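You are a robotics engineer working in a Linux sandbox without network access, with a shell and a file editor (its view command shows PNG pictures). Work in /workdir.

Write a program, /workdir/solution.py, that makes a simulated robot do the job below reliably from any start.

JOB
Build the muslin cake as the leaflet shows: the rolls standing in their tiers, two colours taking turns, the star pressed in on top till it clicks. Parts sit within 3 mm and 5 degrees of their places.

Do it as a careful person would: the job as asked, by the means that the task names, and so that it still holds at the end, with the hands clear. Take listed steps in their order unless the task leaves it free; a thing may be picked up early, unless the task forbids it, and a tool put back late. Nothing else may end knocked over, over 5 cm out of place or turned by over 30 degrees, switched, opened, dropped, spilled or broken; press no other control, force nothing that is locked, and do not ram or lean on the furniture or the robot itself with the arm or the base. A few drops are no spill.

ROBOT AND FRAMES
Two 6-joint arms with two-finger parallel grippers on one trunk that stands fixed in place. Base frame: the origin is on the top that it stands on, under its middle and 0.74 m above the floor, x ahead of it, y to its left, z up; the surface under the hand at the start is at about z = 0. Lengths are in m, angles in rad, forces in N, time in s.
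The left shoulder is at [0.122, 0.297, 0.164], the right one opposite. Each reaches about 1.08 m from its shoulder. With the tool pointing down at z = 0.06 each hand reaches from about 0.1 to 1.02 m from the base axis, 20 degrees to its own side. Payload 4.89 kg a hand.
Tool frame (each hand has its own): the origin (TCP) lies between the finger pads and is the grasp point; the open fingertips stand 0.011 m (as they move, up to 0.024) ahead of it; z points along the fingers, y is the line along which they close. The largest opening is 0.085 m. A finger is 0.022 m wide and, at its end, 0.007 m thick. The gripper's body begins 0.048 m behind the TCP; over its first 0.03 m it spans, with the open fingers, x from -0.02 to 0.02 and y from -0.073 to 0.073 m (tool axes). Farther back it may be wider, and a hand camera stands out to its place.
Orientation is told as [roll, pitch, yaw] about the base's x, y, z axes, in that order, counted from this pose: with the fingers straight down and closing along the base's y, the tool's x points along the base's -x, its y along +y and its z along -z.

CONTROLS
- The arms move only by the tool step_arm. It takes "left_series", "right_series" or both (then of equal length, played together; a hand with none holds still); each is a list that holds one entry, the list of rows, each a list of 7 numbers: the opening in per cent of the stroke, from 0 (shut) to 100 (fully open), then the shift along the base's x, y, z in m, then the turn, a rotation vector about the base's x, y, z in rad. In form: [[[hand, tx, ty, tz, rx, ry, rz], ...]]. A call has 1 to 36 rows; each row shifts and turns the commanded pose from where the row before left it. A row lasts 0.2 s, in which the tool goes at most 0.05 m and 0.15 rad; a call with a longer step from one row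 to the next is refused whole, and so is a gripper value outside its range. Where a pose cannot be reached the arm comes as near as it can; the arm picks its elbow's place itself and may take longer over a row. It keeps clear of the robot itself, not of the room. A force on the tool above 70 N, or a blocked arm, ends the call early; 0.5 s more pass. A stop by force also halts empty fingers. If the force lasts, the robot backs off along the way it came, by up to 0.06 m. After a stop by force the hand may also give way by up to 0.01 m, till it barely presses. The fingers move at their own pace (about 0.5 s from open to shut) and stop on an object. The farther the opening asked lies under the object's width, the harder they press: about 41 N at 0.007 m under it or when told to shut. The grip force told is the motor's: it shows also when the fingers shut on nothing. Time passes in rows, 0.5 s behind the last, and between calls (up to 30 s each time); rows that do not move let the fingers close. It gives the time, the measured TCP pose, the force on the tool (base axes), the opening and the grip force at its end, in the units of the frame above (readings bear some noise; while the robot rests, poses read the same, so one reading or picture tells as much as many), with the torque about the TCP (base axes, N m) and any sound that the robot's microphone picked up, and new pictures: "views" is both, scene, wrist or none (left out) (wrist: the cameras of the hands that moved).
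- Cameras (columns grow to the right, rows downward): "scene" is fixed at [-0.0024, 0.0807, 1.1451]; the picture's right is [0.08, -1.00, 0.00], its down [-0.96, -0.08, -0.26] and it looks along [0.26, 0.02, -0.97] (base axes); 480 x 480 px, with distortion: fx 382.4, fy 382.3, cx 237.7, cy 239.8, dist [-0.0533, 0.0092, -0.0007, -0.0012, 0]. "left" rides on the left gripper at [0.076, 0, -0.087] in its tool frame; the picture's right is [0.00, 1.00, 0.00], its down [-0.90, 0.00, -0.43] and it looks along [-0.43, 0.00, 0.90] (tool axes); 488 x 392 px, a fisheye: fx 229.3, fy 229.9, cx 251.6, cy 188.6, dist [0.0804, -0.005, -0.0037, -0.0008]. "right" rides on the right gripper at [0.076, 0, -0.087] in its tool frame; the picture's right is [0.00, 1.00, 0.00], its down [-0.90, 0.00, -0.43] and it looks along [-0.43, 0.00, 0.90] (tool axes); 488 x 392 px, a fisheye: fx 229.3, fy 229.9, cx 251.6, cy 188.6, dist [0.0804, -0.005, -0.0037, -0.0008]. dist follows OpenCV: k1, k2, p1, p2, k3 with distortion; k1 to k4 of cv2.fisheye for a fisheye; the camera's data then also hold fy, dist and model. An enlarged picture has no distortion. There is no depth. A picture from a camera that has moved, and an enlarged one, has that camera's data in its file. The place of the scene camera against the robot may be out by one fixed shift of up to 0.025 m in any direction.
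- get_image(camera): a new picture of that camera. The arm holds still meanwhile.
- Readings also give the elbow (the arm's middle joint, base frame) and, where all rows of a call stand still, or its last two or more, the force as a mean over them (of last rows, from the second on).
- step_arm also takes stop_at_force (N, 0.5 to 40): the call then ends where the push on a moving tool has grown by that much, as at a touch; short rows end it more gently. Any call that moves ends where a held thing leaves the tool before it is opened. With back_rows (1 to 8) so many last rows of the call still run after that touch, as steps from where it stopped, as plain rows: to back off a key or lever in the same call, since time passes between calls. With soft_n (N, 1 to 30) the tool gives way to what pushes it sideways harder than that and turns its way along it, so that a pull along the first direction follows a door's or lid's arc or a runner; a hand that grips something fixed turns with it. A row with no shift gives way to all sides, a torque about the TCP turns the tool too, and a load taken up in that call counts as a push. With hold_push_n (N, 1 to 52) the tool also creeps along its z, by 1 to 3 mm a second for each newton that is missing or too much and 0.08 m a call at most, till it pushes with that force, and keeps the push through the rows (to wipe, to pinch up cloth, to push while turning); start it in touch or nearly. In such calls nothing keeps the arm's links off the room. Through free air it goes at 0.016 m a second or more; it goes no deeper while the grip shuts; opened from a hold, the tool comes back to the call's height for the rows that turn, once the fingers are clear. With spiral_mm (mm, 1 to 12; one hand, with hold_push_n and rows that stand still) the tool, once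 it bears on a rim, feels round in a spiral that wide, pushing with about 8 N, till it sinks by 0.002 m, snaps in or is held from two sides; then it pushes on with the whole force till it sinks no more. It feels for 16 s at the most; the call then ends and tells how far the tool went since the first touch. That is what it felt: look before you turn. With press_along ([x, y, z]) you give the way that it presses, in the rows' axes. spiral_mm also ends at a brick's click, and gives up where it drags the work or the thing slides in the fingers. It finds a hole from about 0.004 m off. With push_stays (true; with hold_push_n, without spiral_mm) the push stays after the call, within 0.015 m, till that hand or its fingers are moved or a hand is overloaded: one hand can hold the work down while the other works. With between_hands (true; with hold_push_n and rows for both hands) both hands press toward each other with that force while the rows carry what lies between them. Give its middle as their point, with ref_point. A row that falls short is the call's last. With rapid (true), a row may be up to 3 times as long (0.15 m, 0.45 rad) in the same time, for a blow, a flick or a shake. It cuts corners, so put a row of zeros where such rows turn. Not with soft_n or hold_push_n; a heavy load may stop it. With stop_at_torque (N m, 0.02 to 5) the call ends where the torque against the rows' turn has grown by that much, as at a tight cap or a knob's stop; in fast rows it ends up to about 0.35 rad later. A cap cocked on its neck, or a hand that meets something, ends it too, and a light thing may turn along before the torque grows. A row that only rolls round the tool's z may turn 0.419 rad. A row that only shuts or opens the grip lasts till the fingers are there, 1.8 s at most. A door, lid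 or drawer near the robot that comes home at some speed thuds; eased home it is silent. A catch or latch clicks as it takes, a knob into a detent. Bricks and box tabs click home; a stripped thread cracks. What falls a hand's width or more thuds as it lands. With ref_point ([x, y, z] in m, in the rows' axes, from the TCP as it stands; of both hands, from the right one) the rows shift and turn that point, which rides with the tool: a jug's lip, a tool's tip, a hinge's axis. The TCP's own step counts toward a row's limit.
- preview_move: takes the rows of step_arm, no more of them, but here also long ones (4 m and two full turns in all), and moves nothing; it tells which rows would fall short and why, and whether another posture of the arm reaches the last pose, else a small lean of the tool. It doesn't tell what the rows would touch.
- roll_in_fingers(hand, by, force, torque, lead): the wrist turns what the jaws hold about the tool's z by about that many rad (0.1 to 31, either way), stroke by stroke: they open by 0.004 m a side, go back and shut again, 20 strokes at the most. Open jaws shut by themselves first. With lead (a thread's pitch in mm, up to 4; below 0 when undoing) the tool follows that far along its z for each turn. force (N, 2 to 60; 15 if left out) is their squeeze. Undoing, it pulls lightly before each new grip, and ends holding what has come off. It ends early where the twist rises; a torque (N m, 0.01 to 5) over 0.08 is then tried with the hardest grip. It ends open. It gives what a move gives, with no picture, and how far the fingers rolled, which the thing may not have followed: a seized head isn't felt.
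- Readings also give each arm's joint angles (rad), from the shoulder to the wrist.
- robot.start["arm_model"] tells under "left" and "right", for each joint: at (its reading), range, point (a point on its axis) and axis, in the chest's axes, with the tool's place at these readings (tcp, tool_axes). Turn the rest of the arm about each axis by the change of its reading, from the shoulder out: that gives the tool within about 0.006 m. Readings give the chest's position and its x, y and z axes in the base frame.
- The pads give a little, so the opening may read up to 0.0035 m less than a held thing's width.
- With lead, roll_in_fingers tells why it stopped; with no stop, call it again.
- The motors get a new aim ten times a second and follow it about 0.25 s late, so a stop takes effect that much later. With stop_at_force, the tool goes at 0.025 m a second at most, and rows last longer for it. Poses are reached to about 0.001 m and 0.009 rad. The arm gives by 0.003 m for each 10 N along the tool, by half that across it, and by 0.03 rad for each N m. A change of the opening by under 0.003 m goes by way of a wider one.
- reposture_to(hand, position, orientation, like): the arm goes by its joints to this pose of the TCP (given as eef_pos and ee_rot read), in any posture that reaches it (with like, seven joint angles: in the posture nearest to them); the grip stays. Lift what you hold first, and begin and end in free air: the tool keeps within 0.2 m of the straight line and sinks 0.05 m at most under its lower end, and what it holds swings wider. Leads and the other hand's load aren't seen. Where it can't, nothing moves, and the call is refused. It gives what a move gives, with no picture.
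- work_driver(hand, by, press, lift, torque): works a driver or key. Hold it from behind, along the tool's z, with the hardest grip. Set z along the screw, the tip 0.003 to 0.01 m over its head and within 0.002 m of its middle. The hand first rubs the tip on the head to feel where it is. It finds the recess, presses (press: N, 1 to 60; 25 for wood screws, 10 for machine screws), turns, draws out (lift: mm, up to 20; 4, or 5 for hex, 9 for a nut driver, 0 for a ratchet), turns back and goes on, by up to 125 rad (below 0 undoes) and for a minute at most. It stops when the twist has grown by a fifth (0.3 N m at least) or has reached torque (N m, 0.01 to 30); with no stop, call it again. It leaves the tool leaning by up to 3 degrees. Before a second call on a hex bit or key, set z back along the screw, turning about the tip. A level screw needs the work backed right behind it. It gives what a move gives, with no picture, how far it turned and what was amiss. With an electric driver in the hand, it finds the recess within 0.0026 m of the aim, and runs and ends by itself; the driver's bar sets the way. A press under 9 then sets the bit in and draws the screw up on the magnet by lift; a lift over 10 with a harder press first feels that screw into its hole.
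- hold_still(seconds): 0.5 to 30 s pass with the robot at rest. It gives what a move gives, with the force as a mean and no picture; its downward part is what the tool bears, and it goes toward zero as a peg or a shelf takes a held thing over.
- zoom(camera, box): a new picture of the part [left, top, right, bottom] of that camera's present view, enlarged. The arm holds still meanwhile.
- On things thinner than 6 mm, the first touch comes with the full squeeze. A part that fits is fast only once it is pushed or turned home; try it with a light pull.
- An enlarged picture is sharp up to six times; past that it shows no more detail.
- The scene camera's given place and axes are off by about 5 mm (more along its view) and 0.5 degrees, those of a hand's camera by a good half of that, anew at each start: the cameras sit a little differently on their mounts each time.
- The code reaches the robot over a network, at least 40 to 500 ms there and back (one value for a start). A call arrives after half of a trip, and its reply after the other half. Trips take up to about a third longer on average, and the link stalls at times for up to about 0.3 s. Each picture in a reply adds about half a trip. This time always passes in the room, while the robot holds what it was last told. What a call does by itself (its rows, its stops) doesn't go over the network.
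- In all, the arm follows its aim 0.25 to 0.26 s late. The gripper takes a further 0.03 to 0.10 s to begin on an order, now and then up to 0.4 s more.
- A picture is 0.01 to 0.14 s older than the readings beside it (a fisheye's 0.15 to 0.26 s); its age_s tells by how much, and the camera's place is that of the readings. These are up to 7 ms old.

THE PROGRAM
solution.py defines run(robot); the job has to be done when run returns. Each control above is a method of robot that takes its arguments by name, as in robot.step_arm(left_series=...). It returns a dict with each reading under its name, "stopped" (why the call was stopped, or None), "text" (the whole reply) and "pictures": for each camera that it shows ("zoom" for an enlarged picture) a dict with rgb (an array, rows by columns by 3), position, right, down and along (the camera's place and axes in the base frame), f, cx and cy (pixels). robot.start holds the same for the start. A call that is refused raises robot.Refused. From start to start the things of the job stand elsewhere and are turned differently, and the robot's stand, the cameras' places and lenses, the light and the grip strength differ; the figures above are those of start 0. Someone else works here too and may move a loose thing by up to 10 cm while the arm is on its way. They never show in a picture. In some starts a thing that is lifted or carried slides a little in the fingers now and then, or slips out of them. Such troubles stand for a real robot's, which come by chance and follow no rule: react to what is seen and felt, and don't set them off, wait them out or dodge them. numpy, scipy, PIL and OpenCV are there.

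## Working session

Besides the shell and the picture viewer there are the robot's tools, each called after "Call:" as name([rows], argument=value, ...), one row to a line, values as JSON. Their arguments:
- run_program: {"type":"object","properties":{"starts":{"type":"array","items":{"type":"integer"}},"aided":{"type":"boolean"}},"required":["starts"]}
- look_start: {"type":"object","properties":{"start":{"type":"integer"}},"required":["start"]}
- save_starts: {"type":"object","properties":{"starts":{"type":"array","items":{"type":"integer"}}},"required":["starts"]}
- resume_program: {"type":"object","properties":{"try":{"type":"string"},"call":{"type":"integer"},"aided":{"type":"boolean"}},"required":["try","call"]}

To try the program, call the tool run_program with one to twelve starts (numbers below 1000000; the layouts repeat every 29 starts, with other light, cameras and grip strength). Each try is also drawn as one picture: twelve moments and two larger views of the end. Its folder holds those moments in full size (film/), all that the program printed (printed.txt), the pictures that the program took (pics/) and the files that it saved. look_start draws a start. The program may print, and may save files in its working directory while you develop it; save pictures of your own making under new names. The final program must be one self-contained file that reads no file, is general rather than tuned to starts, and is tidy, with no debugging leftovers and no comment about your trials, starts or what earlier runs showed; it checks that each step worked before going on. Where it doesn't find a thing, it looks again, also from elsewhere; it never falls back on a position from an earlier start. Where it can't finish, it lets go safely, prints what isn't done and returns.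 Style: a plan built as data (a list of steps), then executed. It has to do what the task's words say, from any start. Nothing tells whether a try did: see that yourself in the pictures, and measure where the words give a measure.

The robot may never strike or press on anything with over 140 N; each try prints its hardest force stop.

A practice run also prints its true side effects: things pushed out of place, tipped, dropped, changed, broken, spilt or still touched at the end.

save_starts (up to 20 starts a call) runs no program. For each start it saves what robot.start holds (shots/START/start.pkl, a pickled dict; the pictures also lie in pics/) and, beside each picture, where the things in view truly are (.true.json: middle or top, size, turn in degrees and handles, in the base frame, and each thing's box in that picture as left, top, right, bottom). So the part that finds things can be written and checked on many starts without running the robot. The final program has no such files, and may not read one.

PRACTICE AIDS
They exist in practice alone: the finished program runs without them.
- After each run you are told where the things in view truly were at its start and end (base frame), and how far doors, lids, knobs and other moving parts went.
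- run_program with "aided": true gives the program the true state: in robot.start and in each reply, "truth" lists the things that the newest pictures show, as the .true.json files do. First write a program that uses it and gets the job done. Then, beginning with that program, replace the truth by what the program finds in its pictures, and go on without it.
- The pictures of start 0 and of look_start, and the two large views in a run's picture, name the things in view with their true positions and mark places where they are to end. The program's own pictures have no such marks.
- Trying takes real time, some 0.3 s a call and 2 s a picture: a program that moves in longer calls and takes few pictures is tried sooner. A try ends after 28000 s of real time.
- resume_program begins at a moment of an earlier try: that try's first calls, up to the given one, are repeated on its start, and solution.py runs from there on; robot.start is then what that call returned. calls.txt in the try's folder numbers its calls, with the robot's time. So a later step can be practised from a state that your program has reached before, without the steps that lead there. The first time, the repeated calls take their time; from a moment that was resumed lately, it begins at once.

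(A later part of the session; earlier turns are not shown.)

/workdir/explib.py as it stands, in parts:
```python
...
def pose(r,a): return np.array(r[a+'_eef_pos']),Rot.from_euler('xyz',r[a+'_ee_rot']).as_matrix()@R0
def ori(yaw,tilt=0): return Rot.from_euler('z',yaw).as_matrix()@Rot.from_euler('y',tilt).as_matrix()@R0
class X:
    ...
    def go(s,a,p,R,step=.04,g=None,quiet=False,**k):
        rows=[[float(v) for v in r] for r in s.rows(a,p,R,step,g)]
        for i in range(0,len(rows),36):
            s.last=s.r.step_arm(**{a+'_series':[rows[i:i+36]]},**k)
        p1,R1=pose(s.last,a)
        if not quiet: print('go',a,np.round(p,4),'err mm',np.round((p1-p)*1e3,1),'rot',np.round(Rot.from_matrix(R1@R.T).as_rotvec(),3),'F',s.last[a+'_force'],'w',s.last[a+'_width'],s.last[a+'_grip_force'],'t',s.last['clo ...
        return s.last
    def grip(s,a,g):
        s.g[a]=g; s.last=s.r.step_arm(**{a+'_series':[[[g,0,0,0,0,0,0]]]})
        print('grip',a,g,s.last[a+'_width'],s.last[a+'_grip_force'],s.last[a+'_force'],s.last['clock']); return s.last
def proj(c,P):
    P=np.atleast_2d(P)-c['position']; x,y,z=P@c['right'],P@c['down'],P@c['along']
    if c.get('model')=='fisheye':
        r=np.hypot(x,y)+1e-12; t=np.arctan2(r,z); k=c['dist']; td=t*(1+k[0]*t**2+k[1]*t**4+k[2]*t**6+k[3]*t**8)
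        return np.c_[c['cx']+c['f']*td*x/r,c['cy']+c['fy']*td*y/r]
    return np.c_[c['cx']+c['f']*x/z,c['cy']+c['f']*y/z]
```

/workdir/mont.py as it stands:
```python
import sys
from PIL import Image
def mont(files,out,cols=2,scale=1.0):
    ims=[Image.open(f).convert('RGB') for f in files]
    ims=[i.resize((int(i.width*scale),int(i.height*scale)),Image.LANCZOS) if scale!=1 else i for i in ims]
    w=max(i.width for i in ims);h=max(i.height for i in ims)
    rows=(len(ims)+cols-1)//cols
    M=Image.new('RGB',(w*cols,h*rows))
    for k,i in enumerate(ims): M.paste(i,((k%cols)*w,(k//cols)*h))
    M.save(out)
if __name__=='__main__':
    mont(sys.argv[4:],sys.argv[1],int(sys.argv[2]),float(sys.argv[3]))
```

Call:
run_program(starts=[4])

```text
start 4: the program ran to its end; ended at 71 s after 52 calls; force stops 0; side effects: none; picture: runs/005_start4/film.png
truly, at the start (base frame, m): cake board middle [0.284, -0.05, 0.059], turned -88.0 degrees; rolled muslin middle [0.089, 0.095, 0.038], turned -152.0 degrees; rolled muslin middle [0.305, 0.229, 0.038], turned 171.0 degrees; rolled muslin middle [0.52, 0.311, 0.038], turned 127.0 degrees; rolled muslin middle [0.031, 0.177, 0.038], turned 41.0 degrees; rolled muslin middle [0.236, 0.402, 0.038], turned -87.0 degrees; rolled muslin middle [0.283, 0.141, 0.038], turned 3.0 degrees; wide cake tier middle [0.42, 0.158, 0.04], turned -91.0 degrees; rolled face cloth middle [0.41, -0.358, 0.029], turned 26.0 degrees; rolled face cloth middle [0.038, -0.227, 0.029], turned 173.0 degrees; rolled face cloth middle [0.114, -0.116, 0.029], turned -43.0 degrees; rolled face cloth middle [0.48, -0.434, 0.029], turned 19.0 degrees; rolled face cloth middle [0.2, -0.26, 0.029], turned -72.0 degrees; rolled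 face cloth middle [0.328, -0.475, 0.029], turned 85.0 degrees; narrow cake tier middle [0.415, -0.239, 0.025], turned 1.0 degrees; rolled sock middle [0.318, -0.26, 0.022], turned 22.0 degrees
truly, at the end (base frame, m): cake board middle [0.284, -0.05, 0.059], turned -88.0 degrees; rolled muslin middle [0.089, 0.095, 0.038], turned -152.0 degrees; rolled muslin middle [0.305, 0.229, 0.038], turned 171.0 degrees; rolled muslin middle [0.52, 0.311, 0.038], turned 127.0 degrees; rolled muslin middle [0.031, 0.177, 0.038], turned 41.0 degrees; rolled muslin middle [0.236, 0.402, 0.038], turned -87.0 degrees; rolled muslin middle [0.283, 0.141, 0.038], turned 3.0 degrees; wide cake tier middle [0.42, 0.158, 0.04], turned -91.0 degrees; rolled face cloth middle [0.41, -0.358, 0.029], turned 26.0 degrees; rolled face cloth middle [0.038, -0.227, 0.029], turned 173.0 degrees; rolled face cloth middle [0.114, -0.116, 0.029], turned -43.0 degrees; rolled face cloth middle [0.48, -0.434, 0.029], turned 19.0 degrees; rolled face cloth middle [0.2, -0.26, 0.029], turned -72.0 degrees; rolled face cloth middle [0.328, -0.475, 0.029], turned 85.0 degrees; narrow cake tier middle [0.415, -0.239, 0.025], turned 1.0 degrees; rolled sock middle [0.318, -0.26, 0.022], turned 22.0 degrees
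, 0.1654] [0.0, 0.005, -3.0]
go left [0.3  0.1  0.25] err mm [ 0.2 -0.4 -0.1] rot [-0.002 -0.002  0.001] F [-0.2, -0.9, -0.1] w 0.0852 0.0 t 23.4 None
go left [0.1438 0.0659 0.1569] err mm [0.8 0.5 1.9] rot [ 0.001  0.002 -0.001] F [-1.1, 1.3, 0.4] w 0.0852 0.1 t 25.6 None
ZOOM left [0.1446, 0.0664, 0.1584] [-0.003, 0.25, -1.503]
go left [0.1371 0.1593 0.1812] err mm [-0.1 -0.2 -1.4] rot [-0.005 -0.007  0.006] F [-0.2, 0.0, -0.4] w 0.0852 0.0 t 28.9 None
ZOOM left [0.1369, 0.1593, 0.1802] [0.002, -0.4, -1.496]
go left [0.2043 0.191  0.1747] err mm [-34.7 -17.    3.2] rot [ 0.15 -0.05  0.41] F [0.7, 0.0, -0.3] w 0.0852 0.0 t 31.9 None
ZOOM left [0.1694, 0.1741, 0.1778] [-0.036, -0.545, -1.866]
go left [0.2356 0.1326 0.1747] err mm [-0.8  1.   0.1] rot [ 0.002  0.    -0.006] F [0.0, 0.4, 0.1] w 0.0852 0.0 t 36.0 None
ZOOM left [0.2353, 0.1336, 0.1748] [-0.002, -0.7, -3.0]
go left [0.3  0.1  0.25] err mm [-1.   0.3  0.3] rot [ 0.001 -0.006 -0.002] F [-0.5, -0.5, -0.3] w 0.0852 0.2 t 38.7 None
go left [0.3 0.3 0.3] err mm [ 1.3 -0.9 -0.3] rot [-0.011 -0.003  0.002] F [-0.2, 0.4, 0.5] w 0.0852 0.1 t 42.0 None
go right [ 0.4681 -0.239   0.1219] err mm [0.3 0.7 0.3] rot [-0.007  0.003 -0.   ] F [0.1, 0.3, 0.2] w 0.0851 0.1 t 44.6 None
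ZOOM right [0.4682, -0.2388, 0.1226] [-0.003, 0.251, -0.002]
go right [ 0.3993 -0.239   0.1525] err mm [-0.9  0.2 -0.1] rot [ 0.002 -0.002 -0.001] F [-0.1, 0.1, -0.2] w 0.0851 0.1 t 47.5 None
ZOOM right [0.3987, -0.2387, 0.1524] [0.002, -0.3, 0.0]
go right [ 0.4087 -0.3272  0.1539] err mm [-0.7 -0.1  0.2] rot [ 0.005 -0.003  0.002] F [0.6, 0.2, -0.7] w 0.0851 0.0 t 52.1 None
ZOOM right [0.408, -0.3273, 0.1542] [-0.002, -0.703, 1.501]
go right [ 0.4169 -0.2116  0.132 ] err mm [-0.4 -0.7 -0.3] rot [-0.007  0.002  0.001] F [-1.1, 1.2, -0.1] w 0.0851 0.1 t 55.5 None
ZOOM right [0.4164, -0.2125, 0.1317] [0.002, 0.002, 1.503]
go right [ 0.3878 -0.2351  0.132 ] err mm [ 1.  -0.3 -1.1] rot [ 0.005  0.001 -0.003] F [0.8, -0.3, 0.9] w 0.0851 0.0 t 59.8 None
ZOOM right [0.3888, -0.2353, 0.1309] [-0.003, -0.002, 2.995]
go right [ 0.4  -0.24  0.2 ] err mm [0.9 0.6 0.4] rot [-0.001  0.007 -0.   ] F [0.2, -0.4, 0.6] w 0.0851 0.0 t 64.2 None
go right [ 0.4 -0.2  0.2] err mm [-0.7 -0.4  1.1] rot [-0.004  0.     0.   ] F [0.8, -0.1, -0.2] w 0.0851 0.0 t 67.2 None
go right [ 0.4842 -0.215   0.1538] err mm [-1.  -0.1 -0.1] rot [-0.002  0.    -0.001] F [-0.6, 0.4, 0.4] w 0.0851 0.1 t 69.0 None
ZOOM right [0.4832, -0.2151, 0.1538] [-0.002, -0.45, 0.002]
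```

```bash
cd /workdir; ls runs/005_start4/pics/*.png | xargs -n1 basename | tr '\n' ' ';  python3 mont.py pics/m1.png 4 0.9 $(ls runs/005_start4/pics/*.png | grep -v 000_ | head -16)
```

```text
000_left.png 000_right.png 000_scene.png 004_zoom.png 008_zoom.png 012_zoom.png 015_zoom.png 019_zoom.png 024_zoom.png 027_zoom.png 031_zoom.png 034_zoom.png 036_left.png 041_zoom.png 044_zoom.png 048_zoom.png 051_zoom.png 055_zoom.png 061_zoom.png 062_right.png 
```

View /workdir/pics/m1.png

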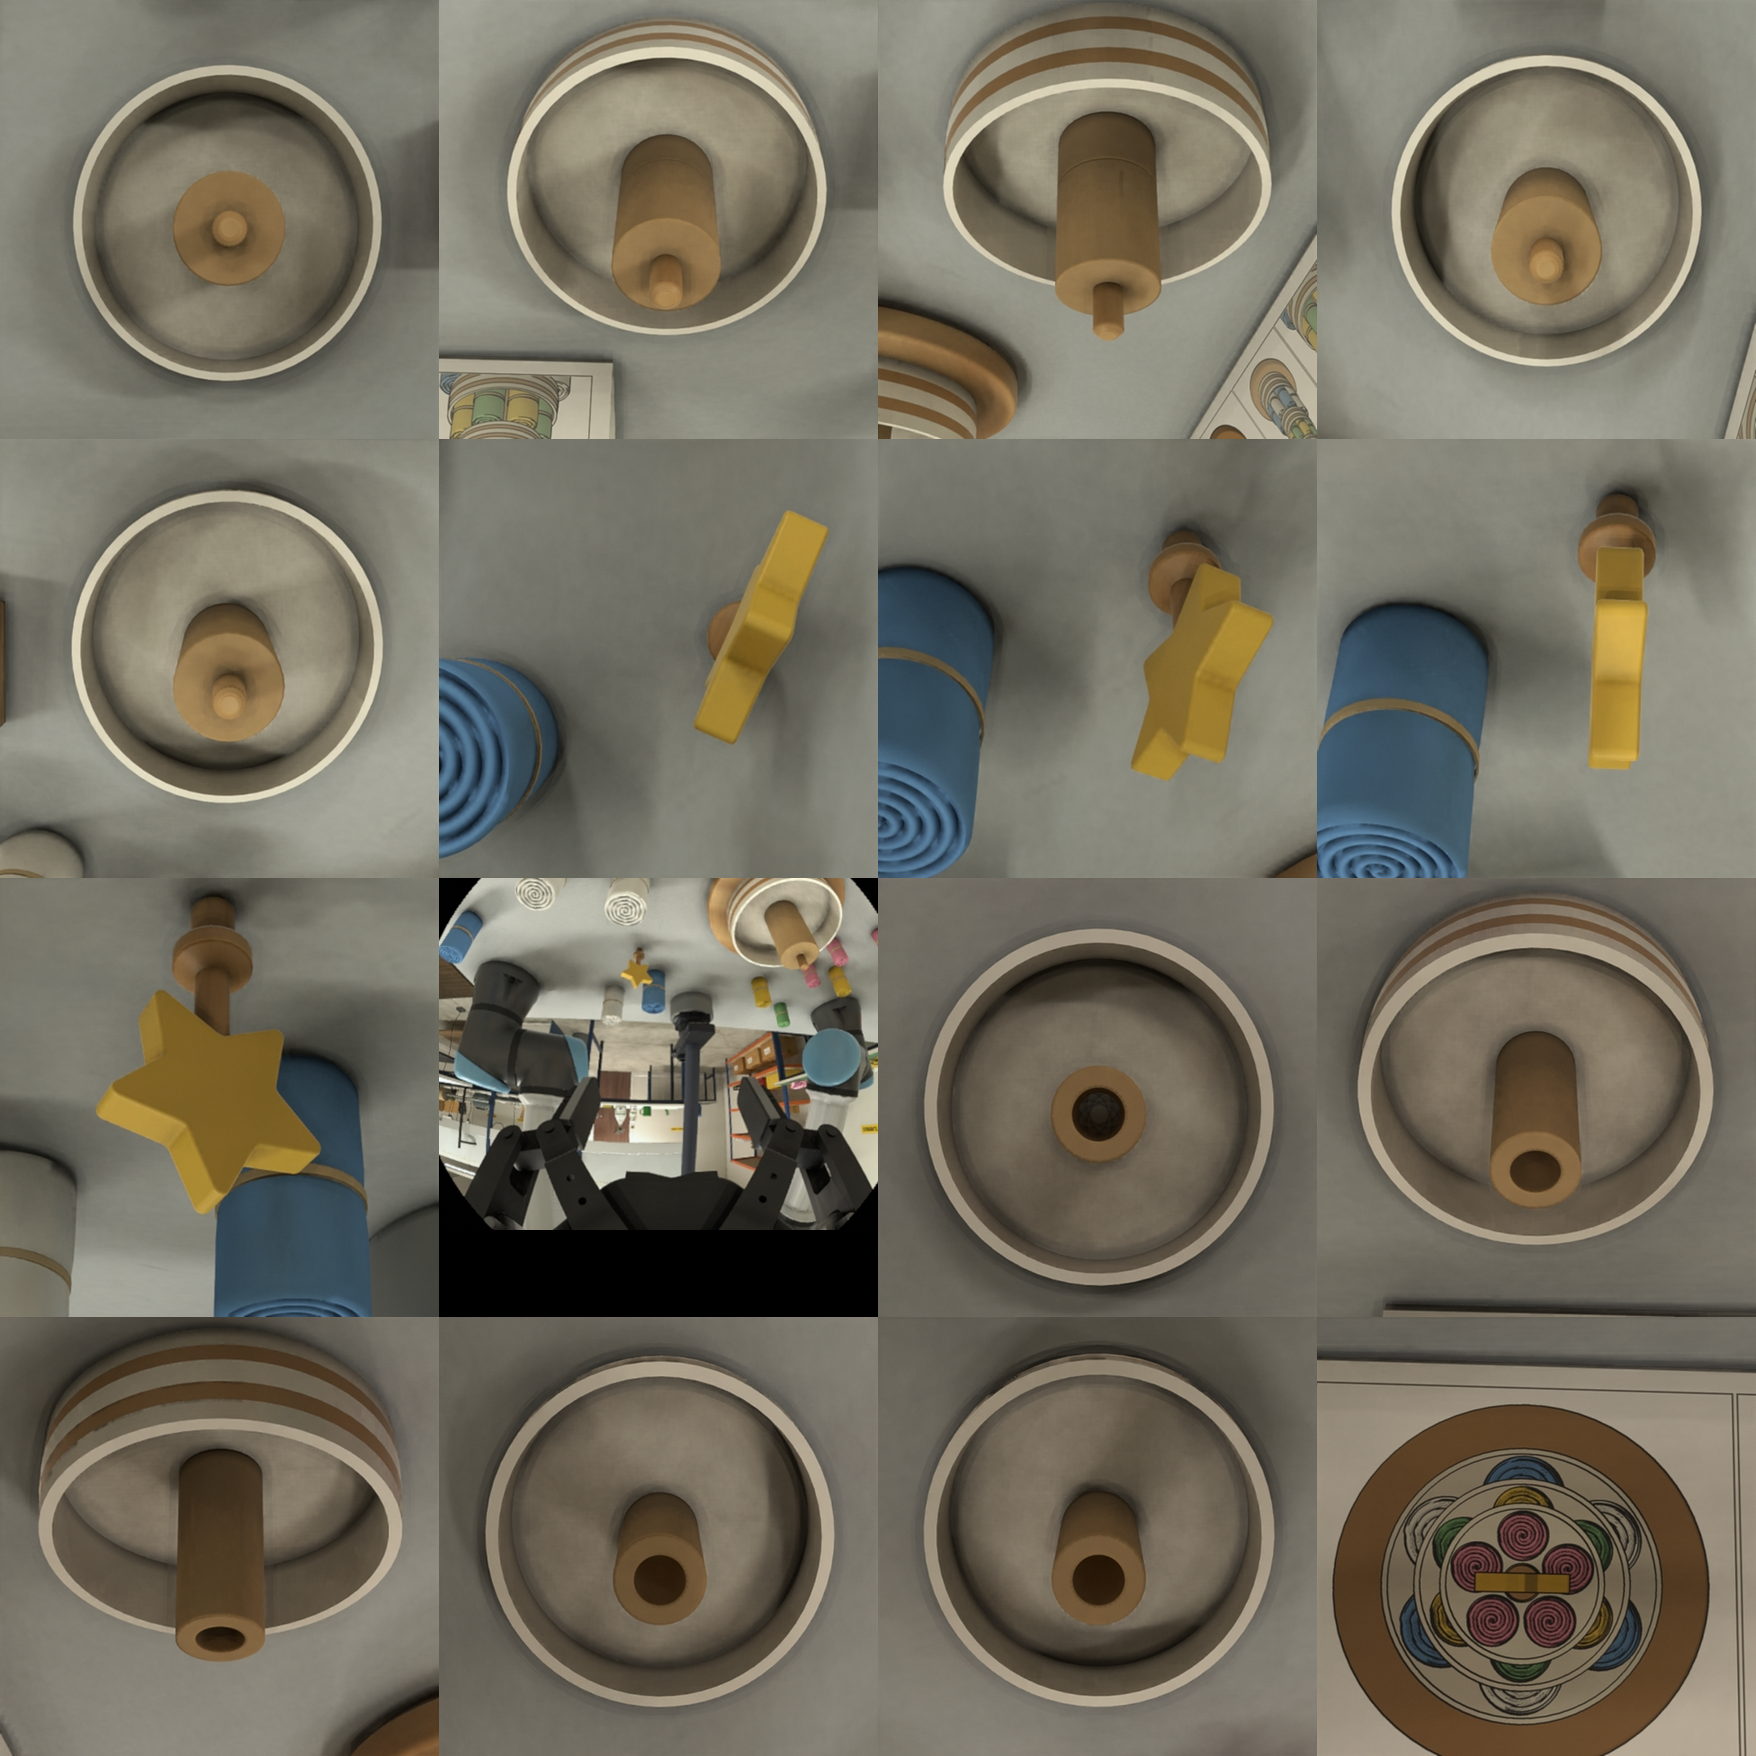

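```bash
cd /workdir; cat > meas.py <<'E'
import json,glob,numpy as np,cv2
from scipy.spatial.transform import Rotation as Rot
from scipy.optimize import least_squares
from scipy.ndimage import map_coordinates
def load(f):
    c=json.load(open(f[:-4]+'.json')); c={k:(np.array(v) if isinstance(v,list) else v) for k,v in c.items()}
    c['rgb']=cv2.imread(f)[:,:,::-1].copy(); return c
def proj(c,P,he=np.zeros(7)):
    A=np.array([c['right'],c['down'],c['along']])
    Q=((P-c['position'])@A.T-he[:3])@Rot.from_rotvec(he[3:6]).as_matrix()
    s=1+he[6]
    return np.stack([c['cx']+s*c['f']*Q[...,0]/Q[...,2],c['cy']+s*c['f']*Q[...,1]/Q[...,2]],-1)
def circ(c,r,z,a): return np.stack([c[0]+r*np.cos(a),c[1]+r*np.sin(a),z+0*a],-1)
def edges(c,he,ctr,r,z,sign,w,chan):
    a=np.linspace(0,2*np.pi,120,endpoint=False)
    p=proj(c,circ(ctr,r,z,a),he); t=proj(c,circ(ctr,r,z,a+.01),he)-p; n=np.c_[t[:,1],-t[:,0]]; n/=np.linalg.norm(n,axis=1)[:,None]
    if np.mean(np.sum(n*(p-p.mean(0)),1))<0: n=-n
    s=np.arange(-w,w+.01,.25); q=p[:,None]+s[None,:,None]*n[:,None]
    im=cv2.GaussianBlur(c['rgb'].astype(np.float32)@np.array(chan,np.float32),(0,0),.8)
    v=map_coordinates(im,[q[...,1],q[...,0]],order=1,mode='nearest'); g=sign*(v[:,4:]-v[:,:-4])
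    k=g.argmax(1); ok=(g.max(1)>4)&(k>0)&(k<g.shape[1]-1)
    return a[ok],(p+s[k+2][:,None]*n)[ok],n[ok]
L=(.33,.33,.33)
def fit(files,ctr,circles,he=None,fixhe=False,usef=False,out=None,ws=(14,10,6,4,3,3)):
    cs=[load(f) for f in files]; he=np.zeros(7) if he is None else he
    x=np.r_[he,ctr,np.array([c[:2] for c in circles]).ravel()]; x0=x.copy()
    for w in ws:
        E=[[edges(c,x[:7],x[7:9],x[9+2*j],x[10+2*j],k[2],w,k[3]) for j,k in enumerate(circles)] for c in cs]
        def res(x):
            o=[]
            for c,e in zip(cs,E):
                for j,(a,q,n) in enumerate(e): o.append(np.sum((proj(c,circ(x[7:9],x[9+2*j],x[10+2*j],a),x[:7])-q)*n,1))
            pw=np.r_[[1e6 if fixhe else 100]*3,[1e6 if fixhe else 50]*3,10 if usef else 1e6]
            return np.concatenate(o+[(x-x0)[:7]*pw,(x-x0)[9:]*300])
        r=least_squares(res,x,loss='cauchy',f_scale=max(.4,w/8),x_scale=1e-3); x=r.x
    print('he mm/mrad',np.round(x[:7]*1e3,2),'ctr',np.round(x[7:9]*1e3,2),'med res',np.round(np.median(np.abs(r.fun)),3)); print('r,z',np.round(x[9:].reshape(-1,2)*1e3,2).tolist())
    if out:
        ims=[]
        for c in cs:
            im=c['rgb'].copy()
            for j in range(len(circles)):
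                for p in proj(c,circ(x[7:9],x[9+2*j],x[10+2*j],np.linspace(0,6.28,50)),x[:7]): cv2.circle(im,tuple(int(round(v)) for v in p),1,(255,0,0),-1)
            ims.append(im)
        cv2.imwrite(out,np.hstack(ims)[:,:,::-1])
    return x
if __name__=='__main__':
    F=sorted(glob.glob('runs/005_start4/pics/*zoom.png')); RB=(1,0,-1)
    for uf in (False,True):
        x=fit(F[:5],[.42,.158],[(.0555,.027,-1,L),(.0525,.027,1,L),(.016,.065,-1,(1,.3,-1))],out='pics/a.png',usef=uf)
        x=fit(F[9:14],[.415,-.239],[(.042,.021,-1,L),(.039,.021,1,L),(.009,.05,-1,(1,.3,-1)),(.005,.05,1,L)],out='pics/b.png',usef=uf)
        x=fit(sorted(glob.glob('runs/003_start2/pics/*zoom.png'))[:4],[.32,-.03],[(.0715,.045,-1,L),(.0685,.045,1,L),(.021,.1,-1,(1,.3,-1)),(.096,.008,-1,RB)],out='pics/c.png',usef=uf)
E
python3 meas.py; python3 mont.py pics/m1.png 1 0.7 pics/a.png pics/b.png pics/c.png
```

```text
he mm/mrad [-1.86  1.34  2.22 -1.95 -1.81 -1.19  0.  ] ctr [419.73 158.2 ] med res 0.44
r,z [[54.9, 30.14], [51.85, 30.11], [17.04, 63.05]]
he mm/mrad [-0.3  -0.14 -3.48 -2.97  1.86  0.27  0.  ] ctr [ 415.22 -239.  ] med res 0.283
r,z [[42.57, 23.93], [39.49, 23.93], [10.06, 49.69], [5.63, 49.73]]
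he mm/mrad [ 0.52  3.01 -0.35 -0.9   4.42  0.87 -0.  ] ctr [320.07 -29.57] med res 0.248
r,z [[71.59, 55.99], [68.49, 55.96], [22.55, 100.08], [95.54, 17.99]]
he mm/mrad [-1.84  1.73 -1.39  3.57 -1.52 -1.87 39.4 ] ctr [419.74 158.22] med res 0.258
r,z [[53.81, 30.12], [50.81, 30.15], [16.74, 62.83]]
he mm/mrad [-0.28 -0.09 -3.85 -0.29  1.7   0.16 16.51] ctr [ 415.24 -239.  ] med res 0.27
r,z [[42.0, 23.96], [38.96, 23.97], [9.94, 49.44], [5.56, 49.52]]
he mm/mrad [ 0.54  3.05  0.85 -0.6   4.36  0.82 -5.11] ctr [320.07 -29.56] med res 0.249
r,z [[71.58, 55.99], [68.48, 55.96], [22.54, 100.01], [95.57, 18.04]]
```

View /workdir/pics/m1.png

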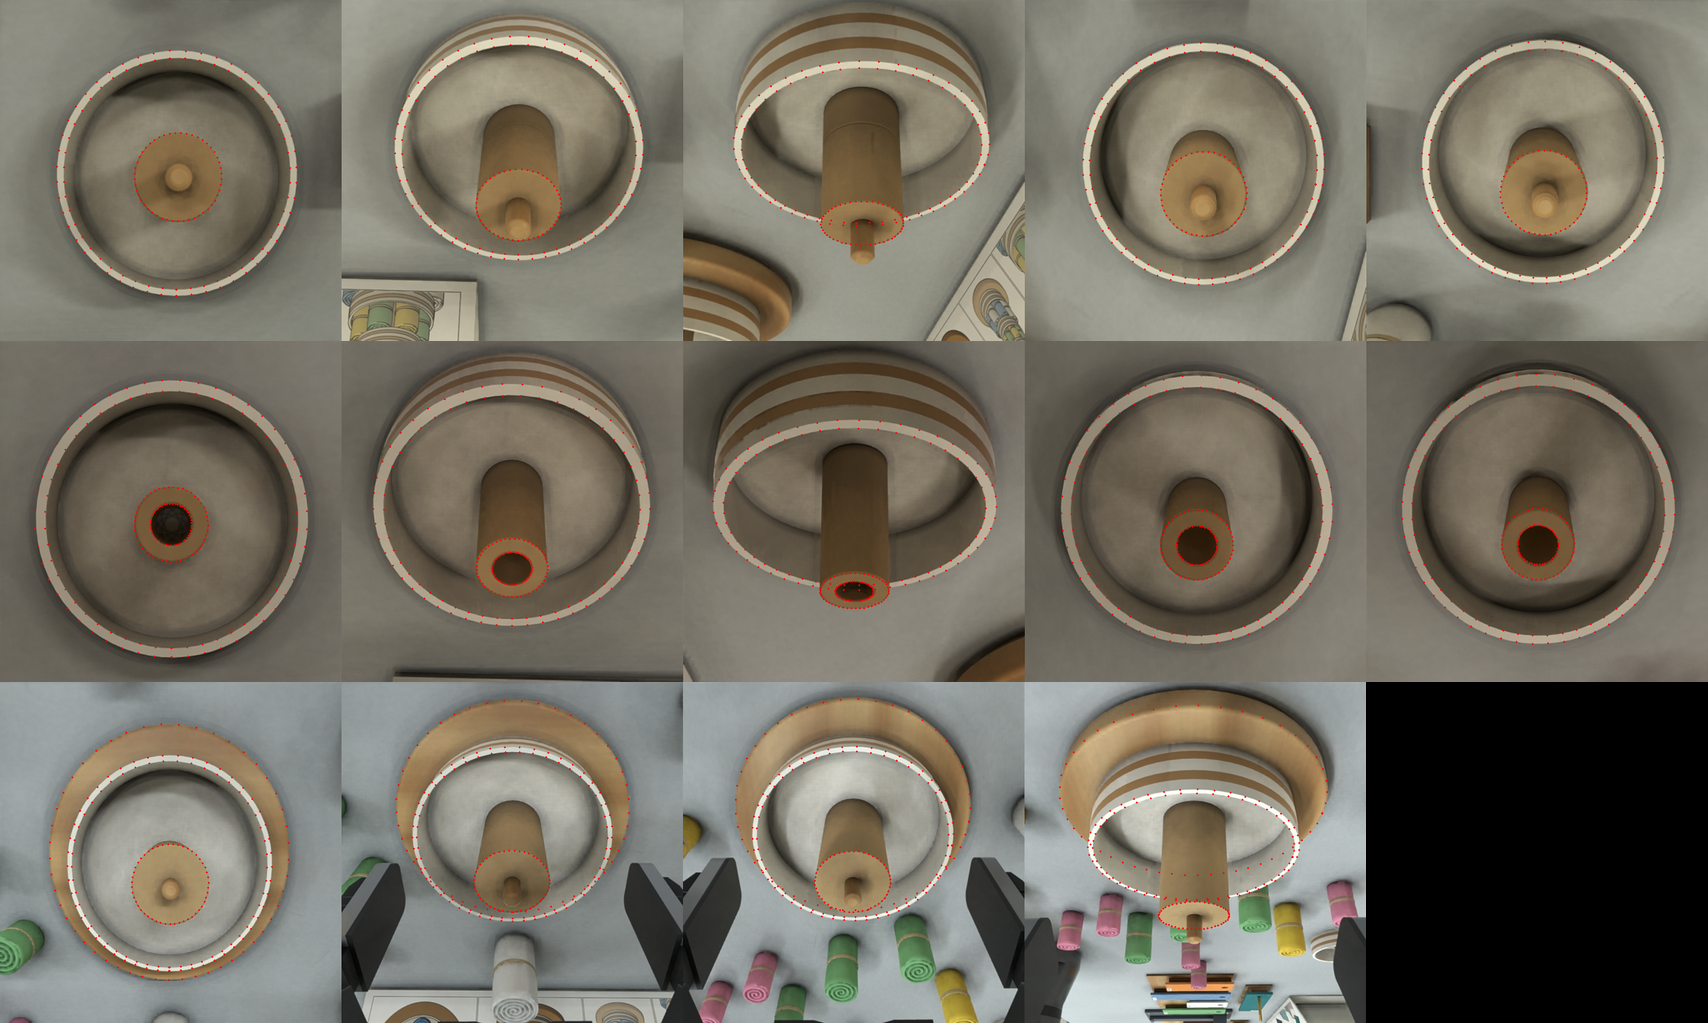

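```bash
cd /workdir
cat explib.py > solution.py; cat >> solution.py <<'E'
def run(robot):
    x=X(robot); a='left'; rng=np.random.default_rng(0)
    def look(P,half,a='left'):
        p,R=pose(x.last,a); C=p+R@[.076,0,-.087]
        c=dict(robot.start['pictures'][a]); c.update(position=C,right=R@[0,1,0],down=R@[-.9026,0,-.4305],along=R@[-.4305,0,.9026])
        u,v=proj(c,np.array(P))[0]; h=max(41,half/np.linalg.norm(np.array(P)-C)*229)
        r=robot.zoom(camera=a,box=[int(u-h),int(v-h),int(u+h),int(v+h)])
    def still(): x.last=robot.step_arm(left_series=[[[x.g[a],0,0,0,0,0,0]]])
    x.go(a,[.35,.1,.25],ori(0)); still()
    log=[]
    for i in range(36):
        d=rng.normal(size=3)*(.0005 if i<18 else .002)
        p0,_=pose(x.last,a); x.last=robot.step_arm(left_series=[[[100,*map(float,d),0,0,0]]]); p1,R1=pose(x.last,a)
        log.append(np.r_[d,p1-p0,x.last['left_ee_rot']])
    pickle.dump(np.array(log),open('fine.pkl','wb'))
    items=[([.283,.141],.075,.044),([.318,-.26],.044,.027),([.2,-.26],.058,.033)]
    for k,(c,h,d) in enumerate(items):
        if k==1: x.go(a,[.3,.4,.3],ori(0)); a='right'
        c=np.array(c); T=np.r_[c,h]
        def still(): x.last=robot.step_arm(**{a+'_series':[[[x.g[a],0,0,0,0,0,0]]]})
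        yaw=0 if k==0 else 1.2
        R=ori(yaw); x.go(a,T+[0,0,.12]-R@[.076,0,0],R,step=.03); still(); look(T,.04,a)
        x.go(a,T+[0,0,.04],R,g=100*(d+.016)/.0853,step=.02); still(); look(T,.04,a)
        x.go(a,T+[0,0,.004],R,step=.01); x.grip(a,100*(d-.008)/.0853); still(); look(T-[0,0,h/3],.05,a)
        x.go(a,T+[0,0,.08],R,step=.01); x.last=robot.hold_still(seconds=2); print(x.last['text'][:330]); look(T-[0,0,h/3-.076],.05,a)
        x.go(a,T+[0,0,.010],R,step=.01)
        r=x.go(a,T+[0,0,-.004],R,step=.002,stop_at_force=3); print(r['text'][:120])
        x.grip(a,100*(d+.016)/.0853)
        x.go(a,T+[0,0,.06],R,step=.02); x.grip(a,0)
        r=x.go(a,T+[0,0,.03],R,step=.01); r=x.go(a,T+[0,0,.012],R,step=.002,stop_at_force=3)
        x.go(a,T+[0,0,.15],R,step=.02,g=100)
E
```

```text
(no output)
```

Call:
run_program(starts=[4])

```text
start 4: the program ran to its end; ended at 131 s after 102 calls; force stops 0; side effects: none; picture: runs/006_start4/film.png
truly, at the start (base frame, m): cake board middle [0.284, -0.05, 0.059], turned -88.0 degrees; rolled muslin middle [0.089, 0.095, 0.038], turned -152.0 degrees; rolled muslin middle [0.305, 0.229, 0.038], turned 171.0 degrees; rolled muslin middle [0.52, 0.311, 0.038], turned 127.0 degrees; rolled muslin middle [0.031, 0.177, 0.038], turned 41.0 degrees; rolled muslin middle [0.236, 0.402, 0.038], turned -87.0 degrees; rolled muslin middle [0.283, 0.141, 0.038], turned 3.0 degrees; wide cake tier middle [0.42, 0.158, 0.04], turned -91.0 degrees; rolled face cloth middle [0.41, -0.358, 0.029], turned 26.0 degrees; rolled face cloth middle [0.038, -0.227, 0.029], turned 173.0 degrees; rolled face cloth middle [0.114, -0.116, 0.029], turned -43.0 degrees; rolled face cloth middle [0.48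, -0.434, 0.029], turned 19.0 degrees; rolled face cloth middle [0.2, -0.26, 0.029], turned -72.0 degrees; rolled face cloth middle [0.328, -0.475, 0.029], turned 85.0 degrees; narrow cake tier middle [0.415, -0.239, 0.025], turned 1.0 degrees; rolled sock middle [0.318, -0.26, 0.022], turned 22.0 degrees
truly, at the end (base frame, m): cake board middle [0.284, -0.05, 0.059], turned -88.0 degrees; rolled muslin middle [0.089, 0.095, 0.038], turned -152.0 degrees; rolled muslin middle [0.305, 0.229, 0.038], turned 171.0 degrees; rolled muslin middle [0.52, 0.311, 0.038], turned 127.0 degrees; rolled muslin middle [0.031, 0.177, 0.038], turned 41.0 degrees; rolled muslin middle [0.236, 0.402, 0.038], turned -87.0 degrees; rolled muslin middle [0.284, 0.142, 0.038], turned 3.0 degrees; wide cake tier middle [0.42, 0.158, 0.04], turned -91.0 degrees; rolled face cloth middle [0.41, -0.358, 0.029], turned 26.0 degrees; rolled face cloth middle [0.038, -0.227, 0.029], turned 173.0 degrees; rolled face cloth middle [0.114, -0.116, 0.029], turned -43.0 degrees; rolled face cloth middle [0.48, -0.434, 0.029], turned 19.0 degrees; rolled face cloth middle [0.201, -0.259, 0.029], turned -73.0 degrees; rolled face cloth middle [0.328, -0.475, 0.029], turned 85.0 degrees; narrow cake tier middle [0.415, -0.239, 0.025], turned 1.0 degrees; rolled sock middle [0.318, -0.26, 0.022], turned 22.0 degrees
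.002 0.001] F [0.4, 0.2, 0.8] w 0.0 35.5 t 96.9 None
go right [ 0.318 -0.26   0.056] err mm [ 0.9  0.  11.8] rot [0.001 0.002 0.001] F [0.5, 0.0, 0.2] w 0.0 35.4 t 98.7 stopped in row 5 (right hand): the force on the tool changed by as much as was asked; the commanded pose now lies on the row's line, as far along as the tool got
go right [ 0.318 -0.26   0.194] err mm [-0.1  0.2 -0.9] rot [ 0.001 -0.003  0.001] F [-0.3, 0.1, -1.1] w 0.0853 0.0 t 100.8 None
go right [ 0.2275 -0.1892  0.178 ] err mm [0.3 1.7 0.6] rot [-0.002 -0.005 -0.001] F [0.8, -0.2, 0.6] w 0.0853 0.1 t 102.4 None
go right [ 0.2   -0.26   0.098] err mm [-0.7 -0.4  0.9] rot [-0.003 -0.001  0.001] F [-0.6, 0.1, -0.3] w 0.0491 0.1 t 105.8 None
go right [ 0.2   -0.26   0.062] err mm [-0.3 -0.4  0.6] rot [0.004 0.004 0.002] F [0.4, 1.1, 0.3] w 0.0491 0.0 t 108.7 None
grip right 29.308323563892145 0.0327 34.2 [0.8, 0.1, 0.2] 109.9
go right [ 0.2   -0.26   0.138] err mm [0.  1.1 0.3] rot [0.002 0.005 0.001] F [-0.6, 0.8, 0.2] w 0.0327 33.8 t 113.7 None
clock: 116.5
left_eef_pos: [0.3009, 0.3994, 0.3004]
left_ee_rot: [0.005, 0.004, -0.002]
left_force: [0.2, 0.2, 0.1]
left_mean force: [0.12, -0.02, 0.07]
left_torque: [-0.01, 0.0, 0.0]
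left_width: 0.0852
left_grip_force: 0.1
left_joint angles: [-0.496, -0.733, 0.0, 2.143, 1.41, 1.576, -0.496]
left_elbow: [-0.1858, 0.2788, 0.4786]
go right [ 0.2   -0.26   0.068] err mm [-0.1  0.  -0.1] rot [ 0.003 -0.004  0.001] F [-0.2, -0.2, 0.7] w 0.0327 34.1 t 119.2 None
go right [ 0.2   -0.26   0.054] err mm [ 0.1 -0.1 10.1] rot [ 0.003 -0.003  0.001] F [-0.3, 0.5, -0.6] w 0.0327 34.5 t 121.4 None
clock: 121.4
left_eef_pos: [0.3009, 0.3993, 0.3003]
left_ee_rot: [0.005, 0.004, -0.002]
left_force: [0.6, -0.4, 0.4]
lef
grip right 57.444314185228606 0.0492 0.1 [0.1, 0.1, -0.5] 122.6
go right [ 0.2   -0.26   0.118] err mm [-1.  -0.7 -1.1] rot [ 0.002  0.    -0.008] F [0.2, 0.1, 0.8] w 0.0492 0.1 t 124.2 None
grip right 0 0.0 32.7 [0.1, -0.7, 0.7] 125.5
go right [ 0.2   -0.26   0.088] err mm [1.5 0.2 0.6] rot [0.003 0.002 0.001] F [0.1, 0.0, -0.5] w 0.0 33.4 t 126.9 None
go right [ 0.2  -0.26  0.07] err mm [ 0.2  0.3 11.8] rot [0.003 0.002 0.001] F [0.4, 0.2, 0.8] w 0.0 33.0 t 128.7 stopped in row 5 (right hand): the force on the tool changed by as much as was asked; the commanded pose now lies on the row's line, as far along as the tool got
go right [ 0.2   -0.26   0.208] err mm [-0.3 -0.2  0.2] rot [-0.006 -0.003  0.001] F [-0.9, 0.4, 0.0] w 0.0851 0.0 t 130.9 None
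```

```bash
cd /workdir; grep -E "^(go|grip|left_mean)" runs/006_start4/printed.txt | cut -c1-150 | head -26; python3 - <<'E'
import pickle,numpy as np
np.set_printoptions(linewidth=200,suppress=True,precision=1)
L=pickle.load(open('runs/006_start4/fine.pkl','rb'))*1e3
print(np.c_[L[:,:3],L[:,3:6],np.cumsum(L[:,3:6]-L[:,:3],0),L[:,6:]])
E
python3 mont.py pics/m1.png 4 0.85 runs/006_start4/pics/*zoom.png
```

```text
go left [0.35 0.1  0.25] err mm [-0.3  0.3 -0.5] rot [-0.004 -0.002 -0.   ] F [-0.2, 0.4, 0.0] w 0.0852 0.1 t 1.9 None
go left [0.359 0.141 0.195] err mm [-0.4  0.9  0. ] rot [-0.002  0.004  0.   ] F [-0.3, 0.3, 0.5] w 0.0852 0.0 t 40.0 None
go left [0.283 0.141 0.115] err mm [ 0.1 -1.4 -0.2] rot [0. 0. 0.] F [-0.3, 0.3, 0.2] w 0.0606 0.1 t 43.3 None
go left [0.283 0.141 0.079] err mm [-0.4  0.5 -0.5] rot [0. 0. 0.] F [0.1, -0.3, 0.0] w 0.0606 0.1 t 46.3 None
grip left 42.203985932004684 0.044 34.5 [0.5, 0.8, -0.6] 47.5
go left [0.283 0.141 0.155] err mm [ 1.1 -0.6 -0.7] rot [0. 0. 0.] F [0.0, -0.4, 0.4] w 0.044 35.0 t 51.2 None
left_mean force: [0.18, -0.01, -0.4]
go left [0.283 0.141 0.085] err mm [-0.6  0.5  0. ] rot [0. 0. 0.] F [-0.6, -0.8, -0.6] w 0.044 34.3 t 56.6 None
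go left [0.283 0.141 0.071] err mm [0.5 0.3 8.1] rot [0. 0. 0.] F [0.4, 0.0, -0.3] w 0.044 33.9 t 58.5 stopped in row 6 (left hand): the force on the 
grip left 70.33997655334115 0.0605 0.0 [-0.2, 0.9, 0.7] 59.6
go left [0.283 0.141 0.135] err mm [-0.8 -0.5 -0.5] rot [ 0.    -0.002  0.   ] F [-0.1, 0.7, -0.5] w 0.0605 0.1 t 61.0 None
grip left 0 0.0 35.3 [0.0, -0.5, 0.1] 62.4
go left [0.283 0.141 0.105] err mm [ 0.3  0.6 -0.4] rot [0. 0. 0.] F [0.2, -0.3, 1.2] w 0.0 35.1 t 63.9 None
go left [0.283 0.141 0.087] err mm [ 0.7  0.3 11.9] rot [0. 0. 0.] F [0.3, 0.0, 1.7] w 0.0 33.4 t 65.6 stopped in row 5 (left hand): the force on the 
go left [0.283 0.141 0.225] err mm [-1.8  0.4  0. ] rot [-0.002 -0.003 -0.   ] F [-0.5, 1.1, 0.2] w 0.0852 0.0 t 67.8 None
go left [0.3 0.4 0.3] err mm [ 0.7 -0.6  0.6] rot [ 0.     0.002 -0.002] F [-0.2, -0.3, -0.1] w 0.0852 0.0 t 69.9 None
go right [ 0.3455 -0.1892  0.164 ] err mm [-1.7  0.4  0.1] rot [-0.001 -0.002 -0.001] F [-0.5, 1.1, -0.6] w 0.0851 0.0 t 72.8 None
go right [ 0.318 -0.26   0.084] err mm [ 1.1  0.5 -0.9] rot [0.003 0.001 0.001] F [-0.5, 0.6, -0.2] w 0.0427 0.1 t 76.2 None
go right [ 0.318 -0.26   0.048] err mm [0.2 0.1 0.6] rot [ 0.001  0.002 -0.001] F [0.0, -0.3, 0.7] w 0.0427 0.1 t 79.2 None
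grip right 22.27432590855803 0.027 34.4 [0.5, 0.4, -0.5] 80.4
go right [ 0.318 -0.26   0.124] err mm [ 0.  -0.1 -0.8] rot [0.001 0.002 0.001] F [0.2, -0.9, -1.2] w 0.027 34.6 t 84.1 None
left_mean force: [0.22, -0.11, 0.01]
go right [ 0.318 -0.26   0.054] err mm [0.5 0.2 0.8] rot [ 0.001 -0.006  0.001] F [-1.0, 0.3, 0.7] w 0.027 34.7 t 89.7 None
go right [ 0.318 -0.26   0.04 ] err mm [0.1 0.2 8.9] rot [ 0.001 -0.005  0.001] F [0.3, -0.4, 1.3] w 0.027 34.7 t 91.4 stopped in row 5 (right hand): 
grip right 50.41031652989449 0.0425 0.1 [0.2, 0.7, -0.7] 92.6
go right [ 0.318 -0.26   0.104] err mm [-0.9 -1.1  0.7] rot [-0.008 -0.001  0.001] F [-0.3, 0.1, 0.3] w 0.0425 0.1 t 94.0 None
[[ 0.1 -0.1  0.3  0.   0.   0.  -0.1  0.1 -0.3  0.   0.   0. ]
 [ 0.1 -0.3  0.2  0.1 -0.1  1.  -0.   0.2  0.5  0.   0.   0. ]
 [ 0.7  0.5 -0.4  1.3  0.4  0.   0.6  0.2  0.9  0.   0.   0. ]
 [-0.6 -0.3  0.  -1.4 -0.3 -0.1 -0.1  0.2  0.7  0.   0.   0. ]
 [-1.2 -0.1 -0.6 -1.  -0.1 -1.7  0.   0.2 -0.3  0.   0.   0. ]
 [-0.4 -0.3 -0.2 -0.1  0.   0.   0.3  0.5 -0.2  0.   0.   0. ]
 [ 0.2  0.5 -0.1  0.   0.   0.   0.1 -0.1 -0.1  0.   0.   0. ]
 [ 0.7 -0.3  0.2  0.6  0.2  0.6  0.   0.5  0.3  0.   0.   0. ]
 [ 0.5  0.  -0.4  0.7 -0.2 -0.2  0.3  0.2  0.5  0.   0.   0. ]
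 [-0.5 -0.2  0.1 -0.1  0.   0.   0.6  0.4  0.4  0.   0.   0. ]
 [-0.5 -0.1 -0.1 -1.   0.  -0.2  0.1  0.6  0.2  0.   0.   0. ]
 [ 0.3  0.1  0.2  0.   0.  -0.1 -0.2  0.4 -0.   0.   0.   0. ]
 [-0.3 -0.1  0.4  0.2  0.   1.2  0.4  0.5  0.8  0.   0.   0. ]
 [ 0.7 -0.6  0.8  1.1 -0.9  0.8  0.7  0.2  0.8  0.   0.   0. ]
 [ 0.7  0.4  0.1  0.   0.   0.   0.1 -0.2  0.7  0.   0.   0. ]
 [-0.2  0.7  1.  -0.3  0.9  1.  -0.1  0.   0.7  0.   0.   0. ]
 [ 0.9  0.7  0.2  1.2  1.  -0.2  0.2  0.4  0.3  0.   0.   0. ]
 [-0.6 -0.   0.3 -0.2  0.1  1.1  0.6  0.5  1.1  0.   0.   0. ]
 [-2.6  0.8  0.9 -3.6  1.   0.2 -0.4  0.7  0.4  0.   0.   0. ]
 [ 1.4 -2.4 -1.3  2.3 -2.7 -0.6  0.5  0.3  1.2  0.   0.   0. ]
 [-0.9 -2.3  3.5 -0.8 -2.1  2.9  0.6  0.6  0.6  0.   0.   0. ]
 [-1.   0.7 -0.5 -1.2  0.   0.1  0.4 -0.1  1.2  0.   0.   0. ]
 [ 3.2  2.6  1.3  2.5  3.   0.6 -0.3  0.3  0.5  0.   0.   0. ]
 [-4.4  0.1  1.4 -4.2  0.5  1.2 -0.1  0.7  0.4  0.   0.   0. ]
 [ 2.  -1.2  3.6  2.1 -1.5  3.4 -0.   0.4  0.1  0.   0.   0. ]
 [-2.6 -1.3  1.9 -2.1 -1.3  2.2  0.5  0.4  0.4  0.   0.   0. ]
 [ 0.1  4.   0.4 -0.1  3.7  0.2  0.3  0.1  0.3  0.   0.   0. ]
 [-1.3 -0.8 -2.2 -1.1 -0.3 -2.2  0.5  0.6  0.3  0.   0.   0. ]
 [-2.6  1.3  1.2 -2.7  0.8  0.9  0.4  0.1 -0.   0.   0.   0. ]
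 [ 2.6 -1.5  3.4  2.6 -0.6  3.7  0.4  1.   0.3  0.   0.   0. ]
 [-0.6  3.1 -0.9 -0.8  2.4 -0.3  0.1  0.3  0.9  0.   0.   0. ]
 [-1.5  0.5  2.1 -1.9  0.8  1.6 -0.3  0.6  0.4  0.   0.   0. ]
 [ 0.3 -1.2 -2.7  0.6 -1.6 -2.5 -0.   0.2  0.6  0.   0.   0. ]
 [-2.8  1.   2.  -2.7  0.7  2.   0.1 -0.1  0.6  0.   0.   0. ]
 [-0.3 -2.1  1.7  0.1 -1.7  1.9  0.5  0.3  0.8  0.   0.   0. ]
 [-2.6 -1.4  1.2 -3.  -1.4  1.   0.1  0.3  0.5  0.   0.   0. ]]
```

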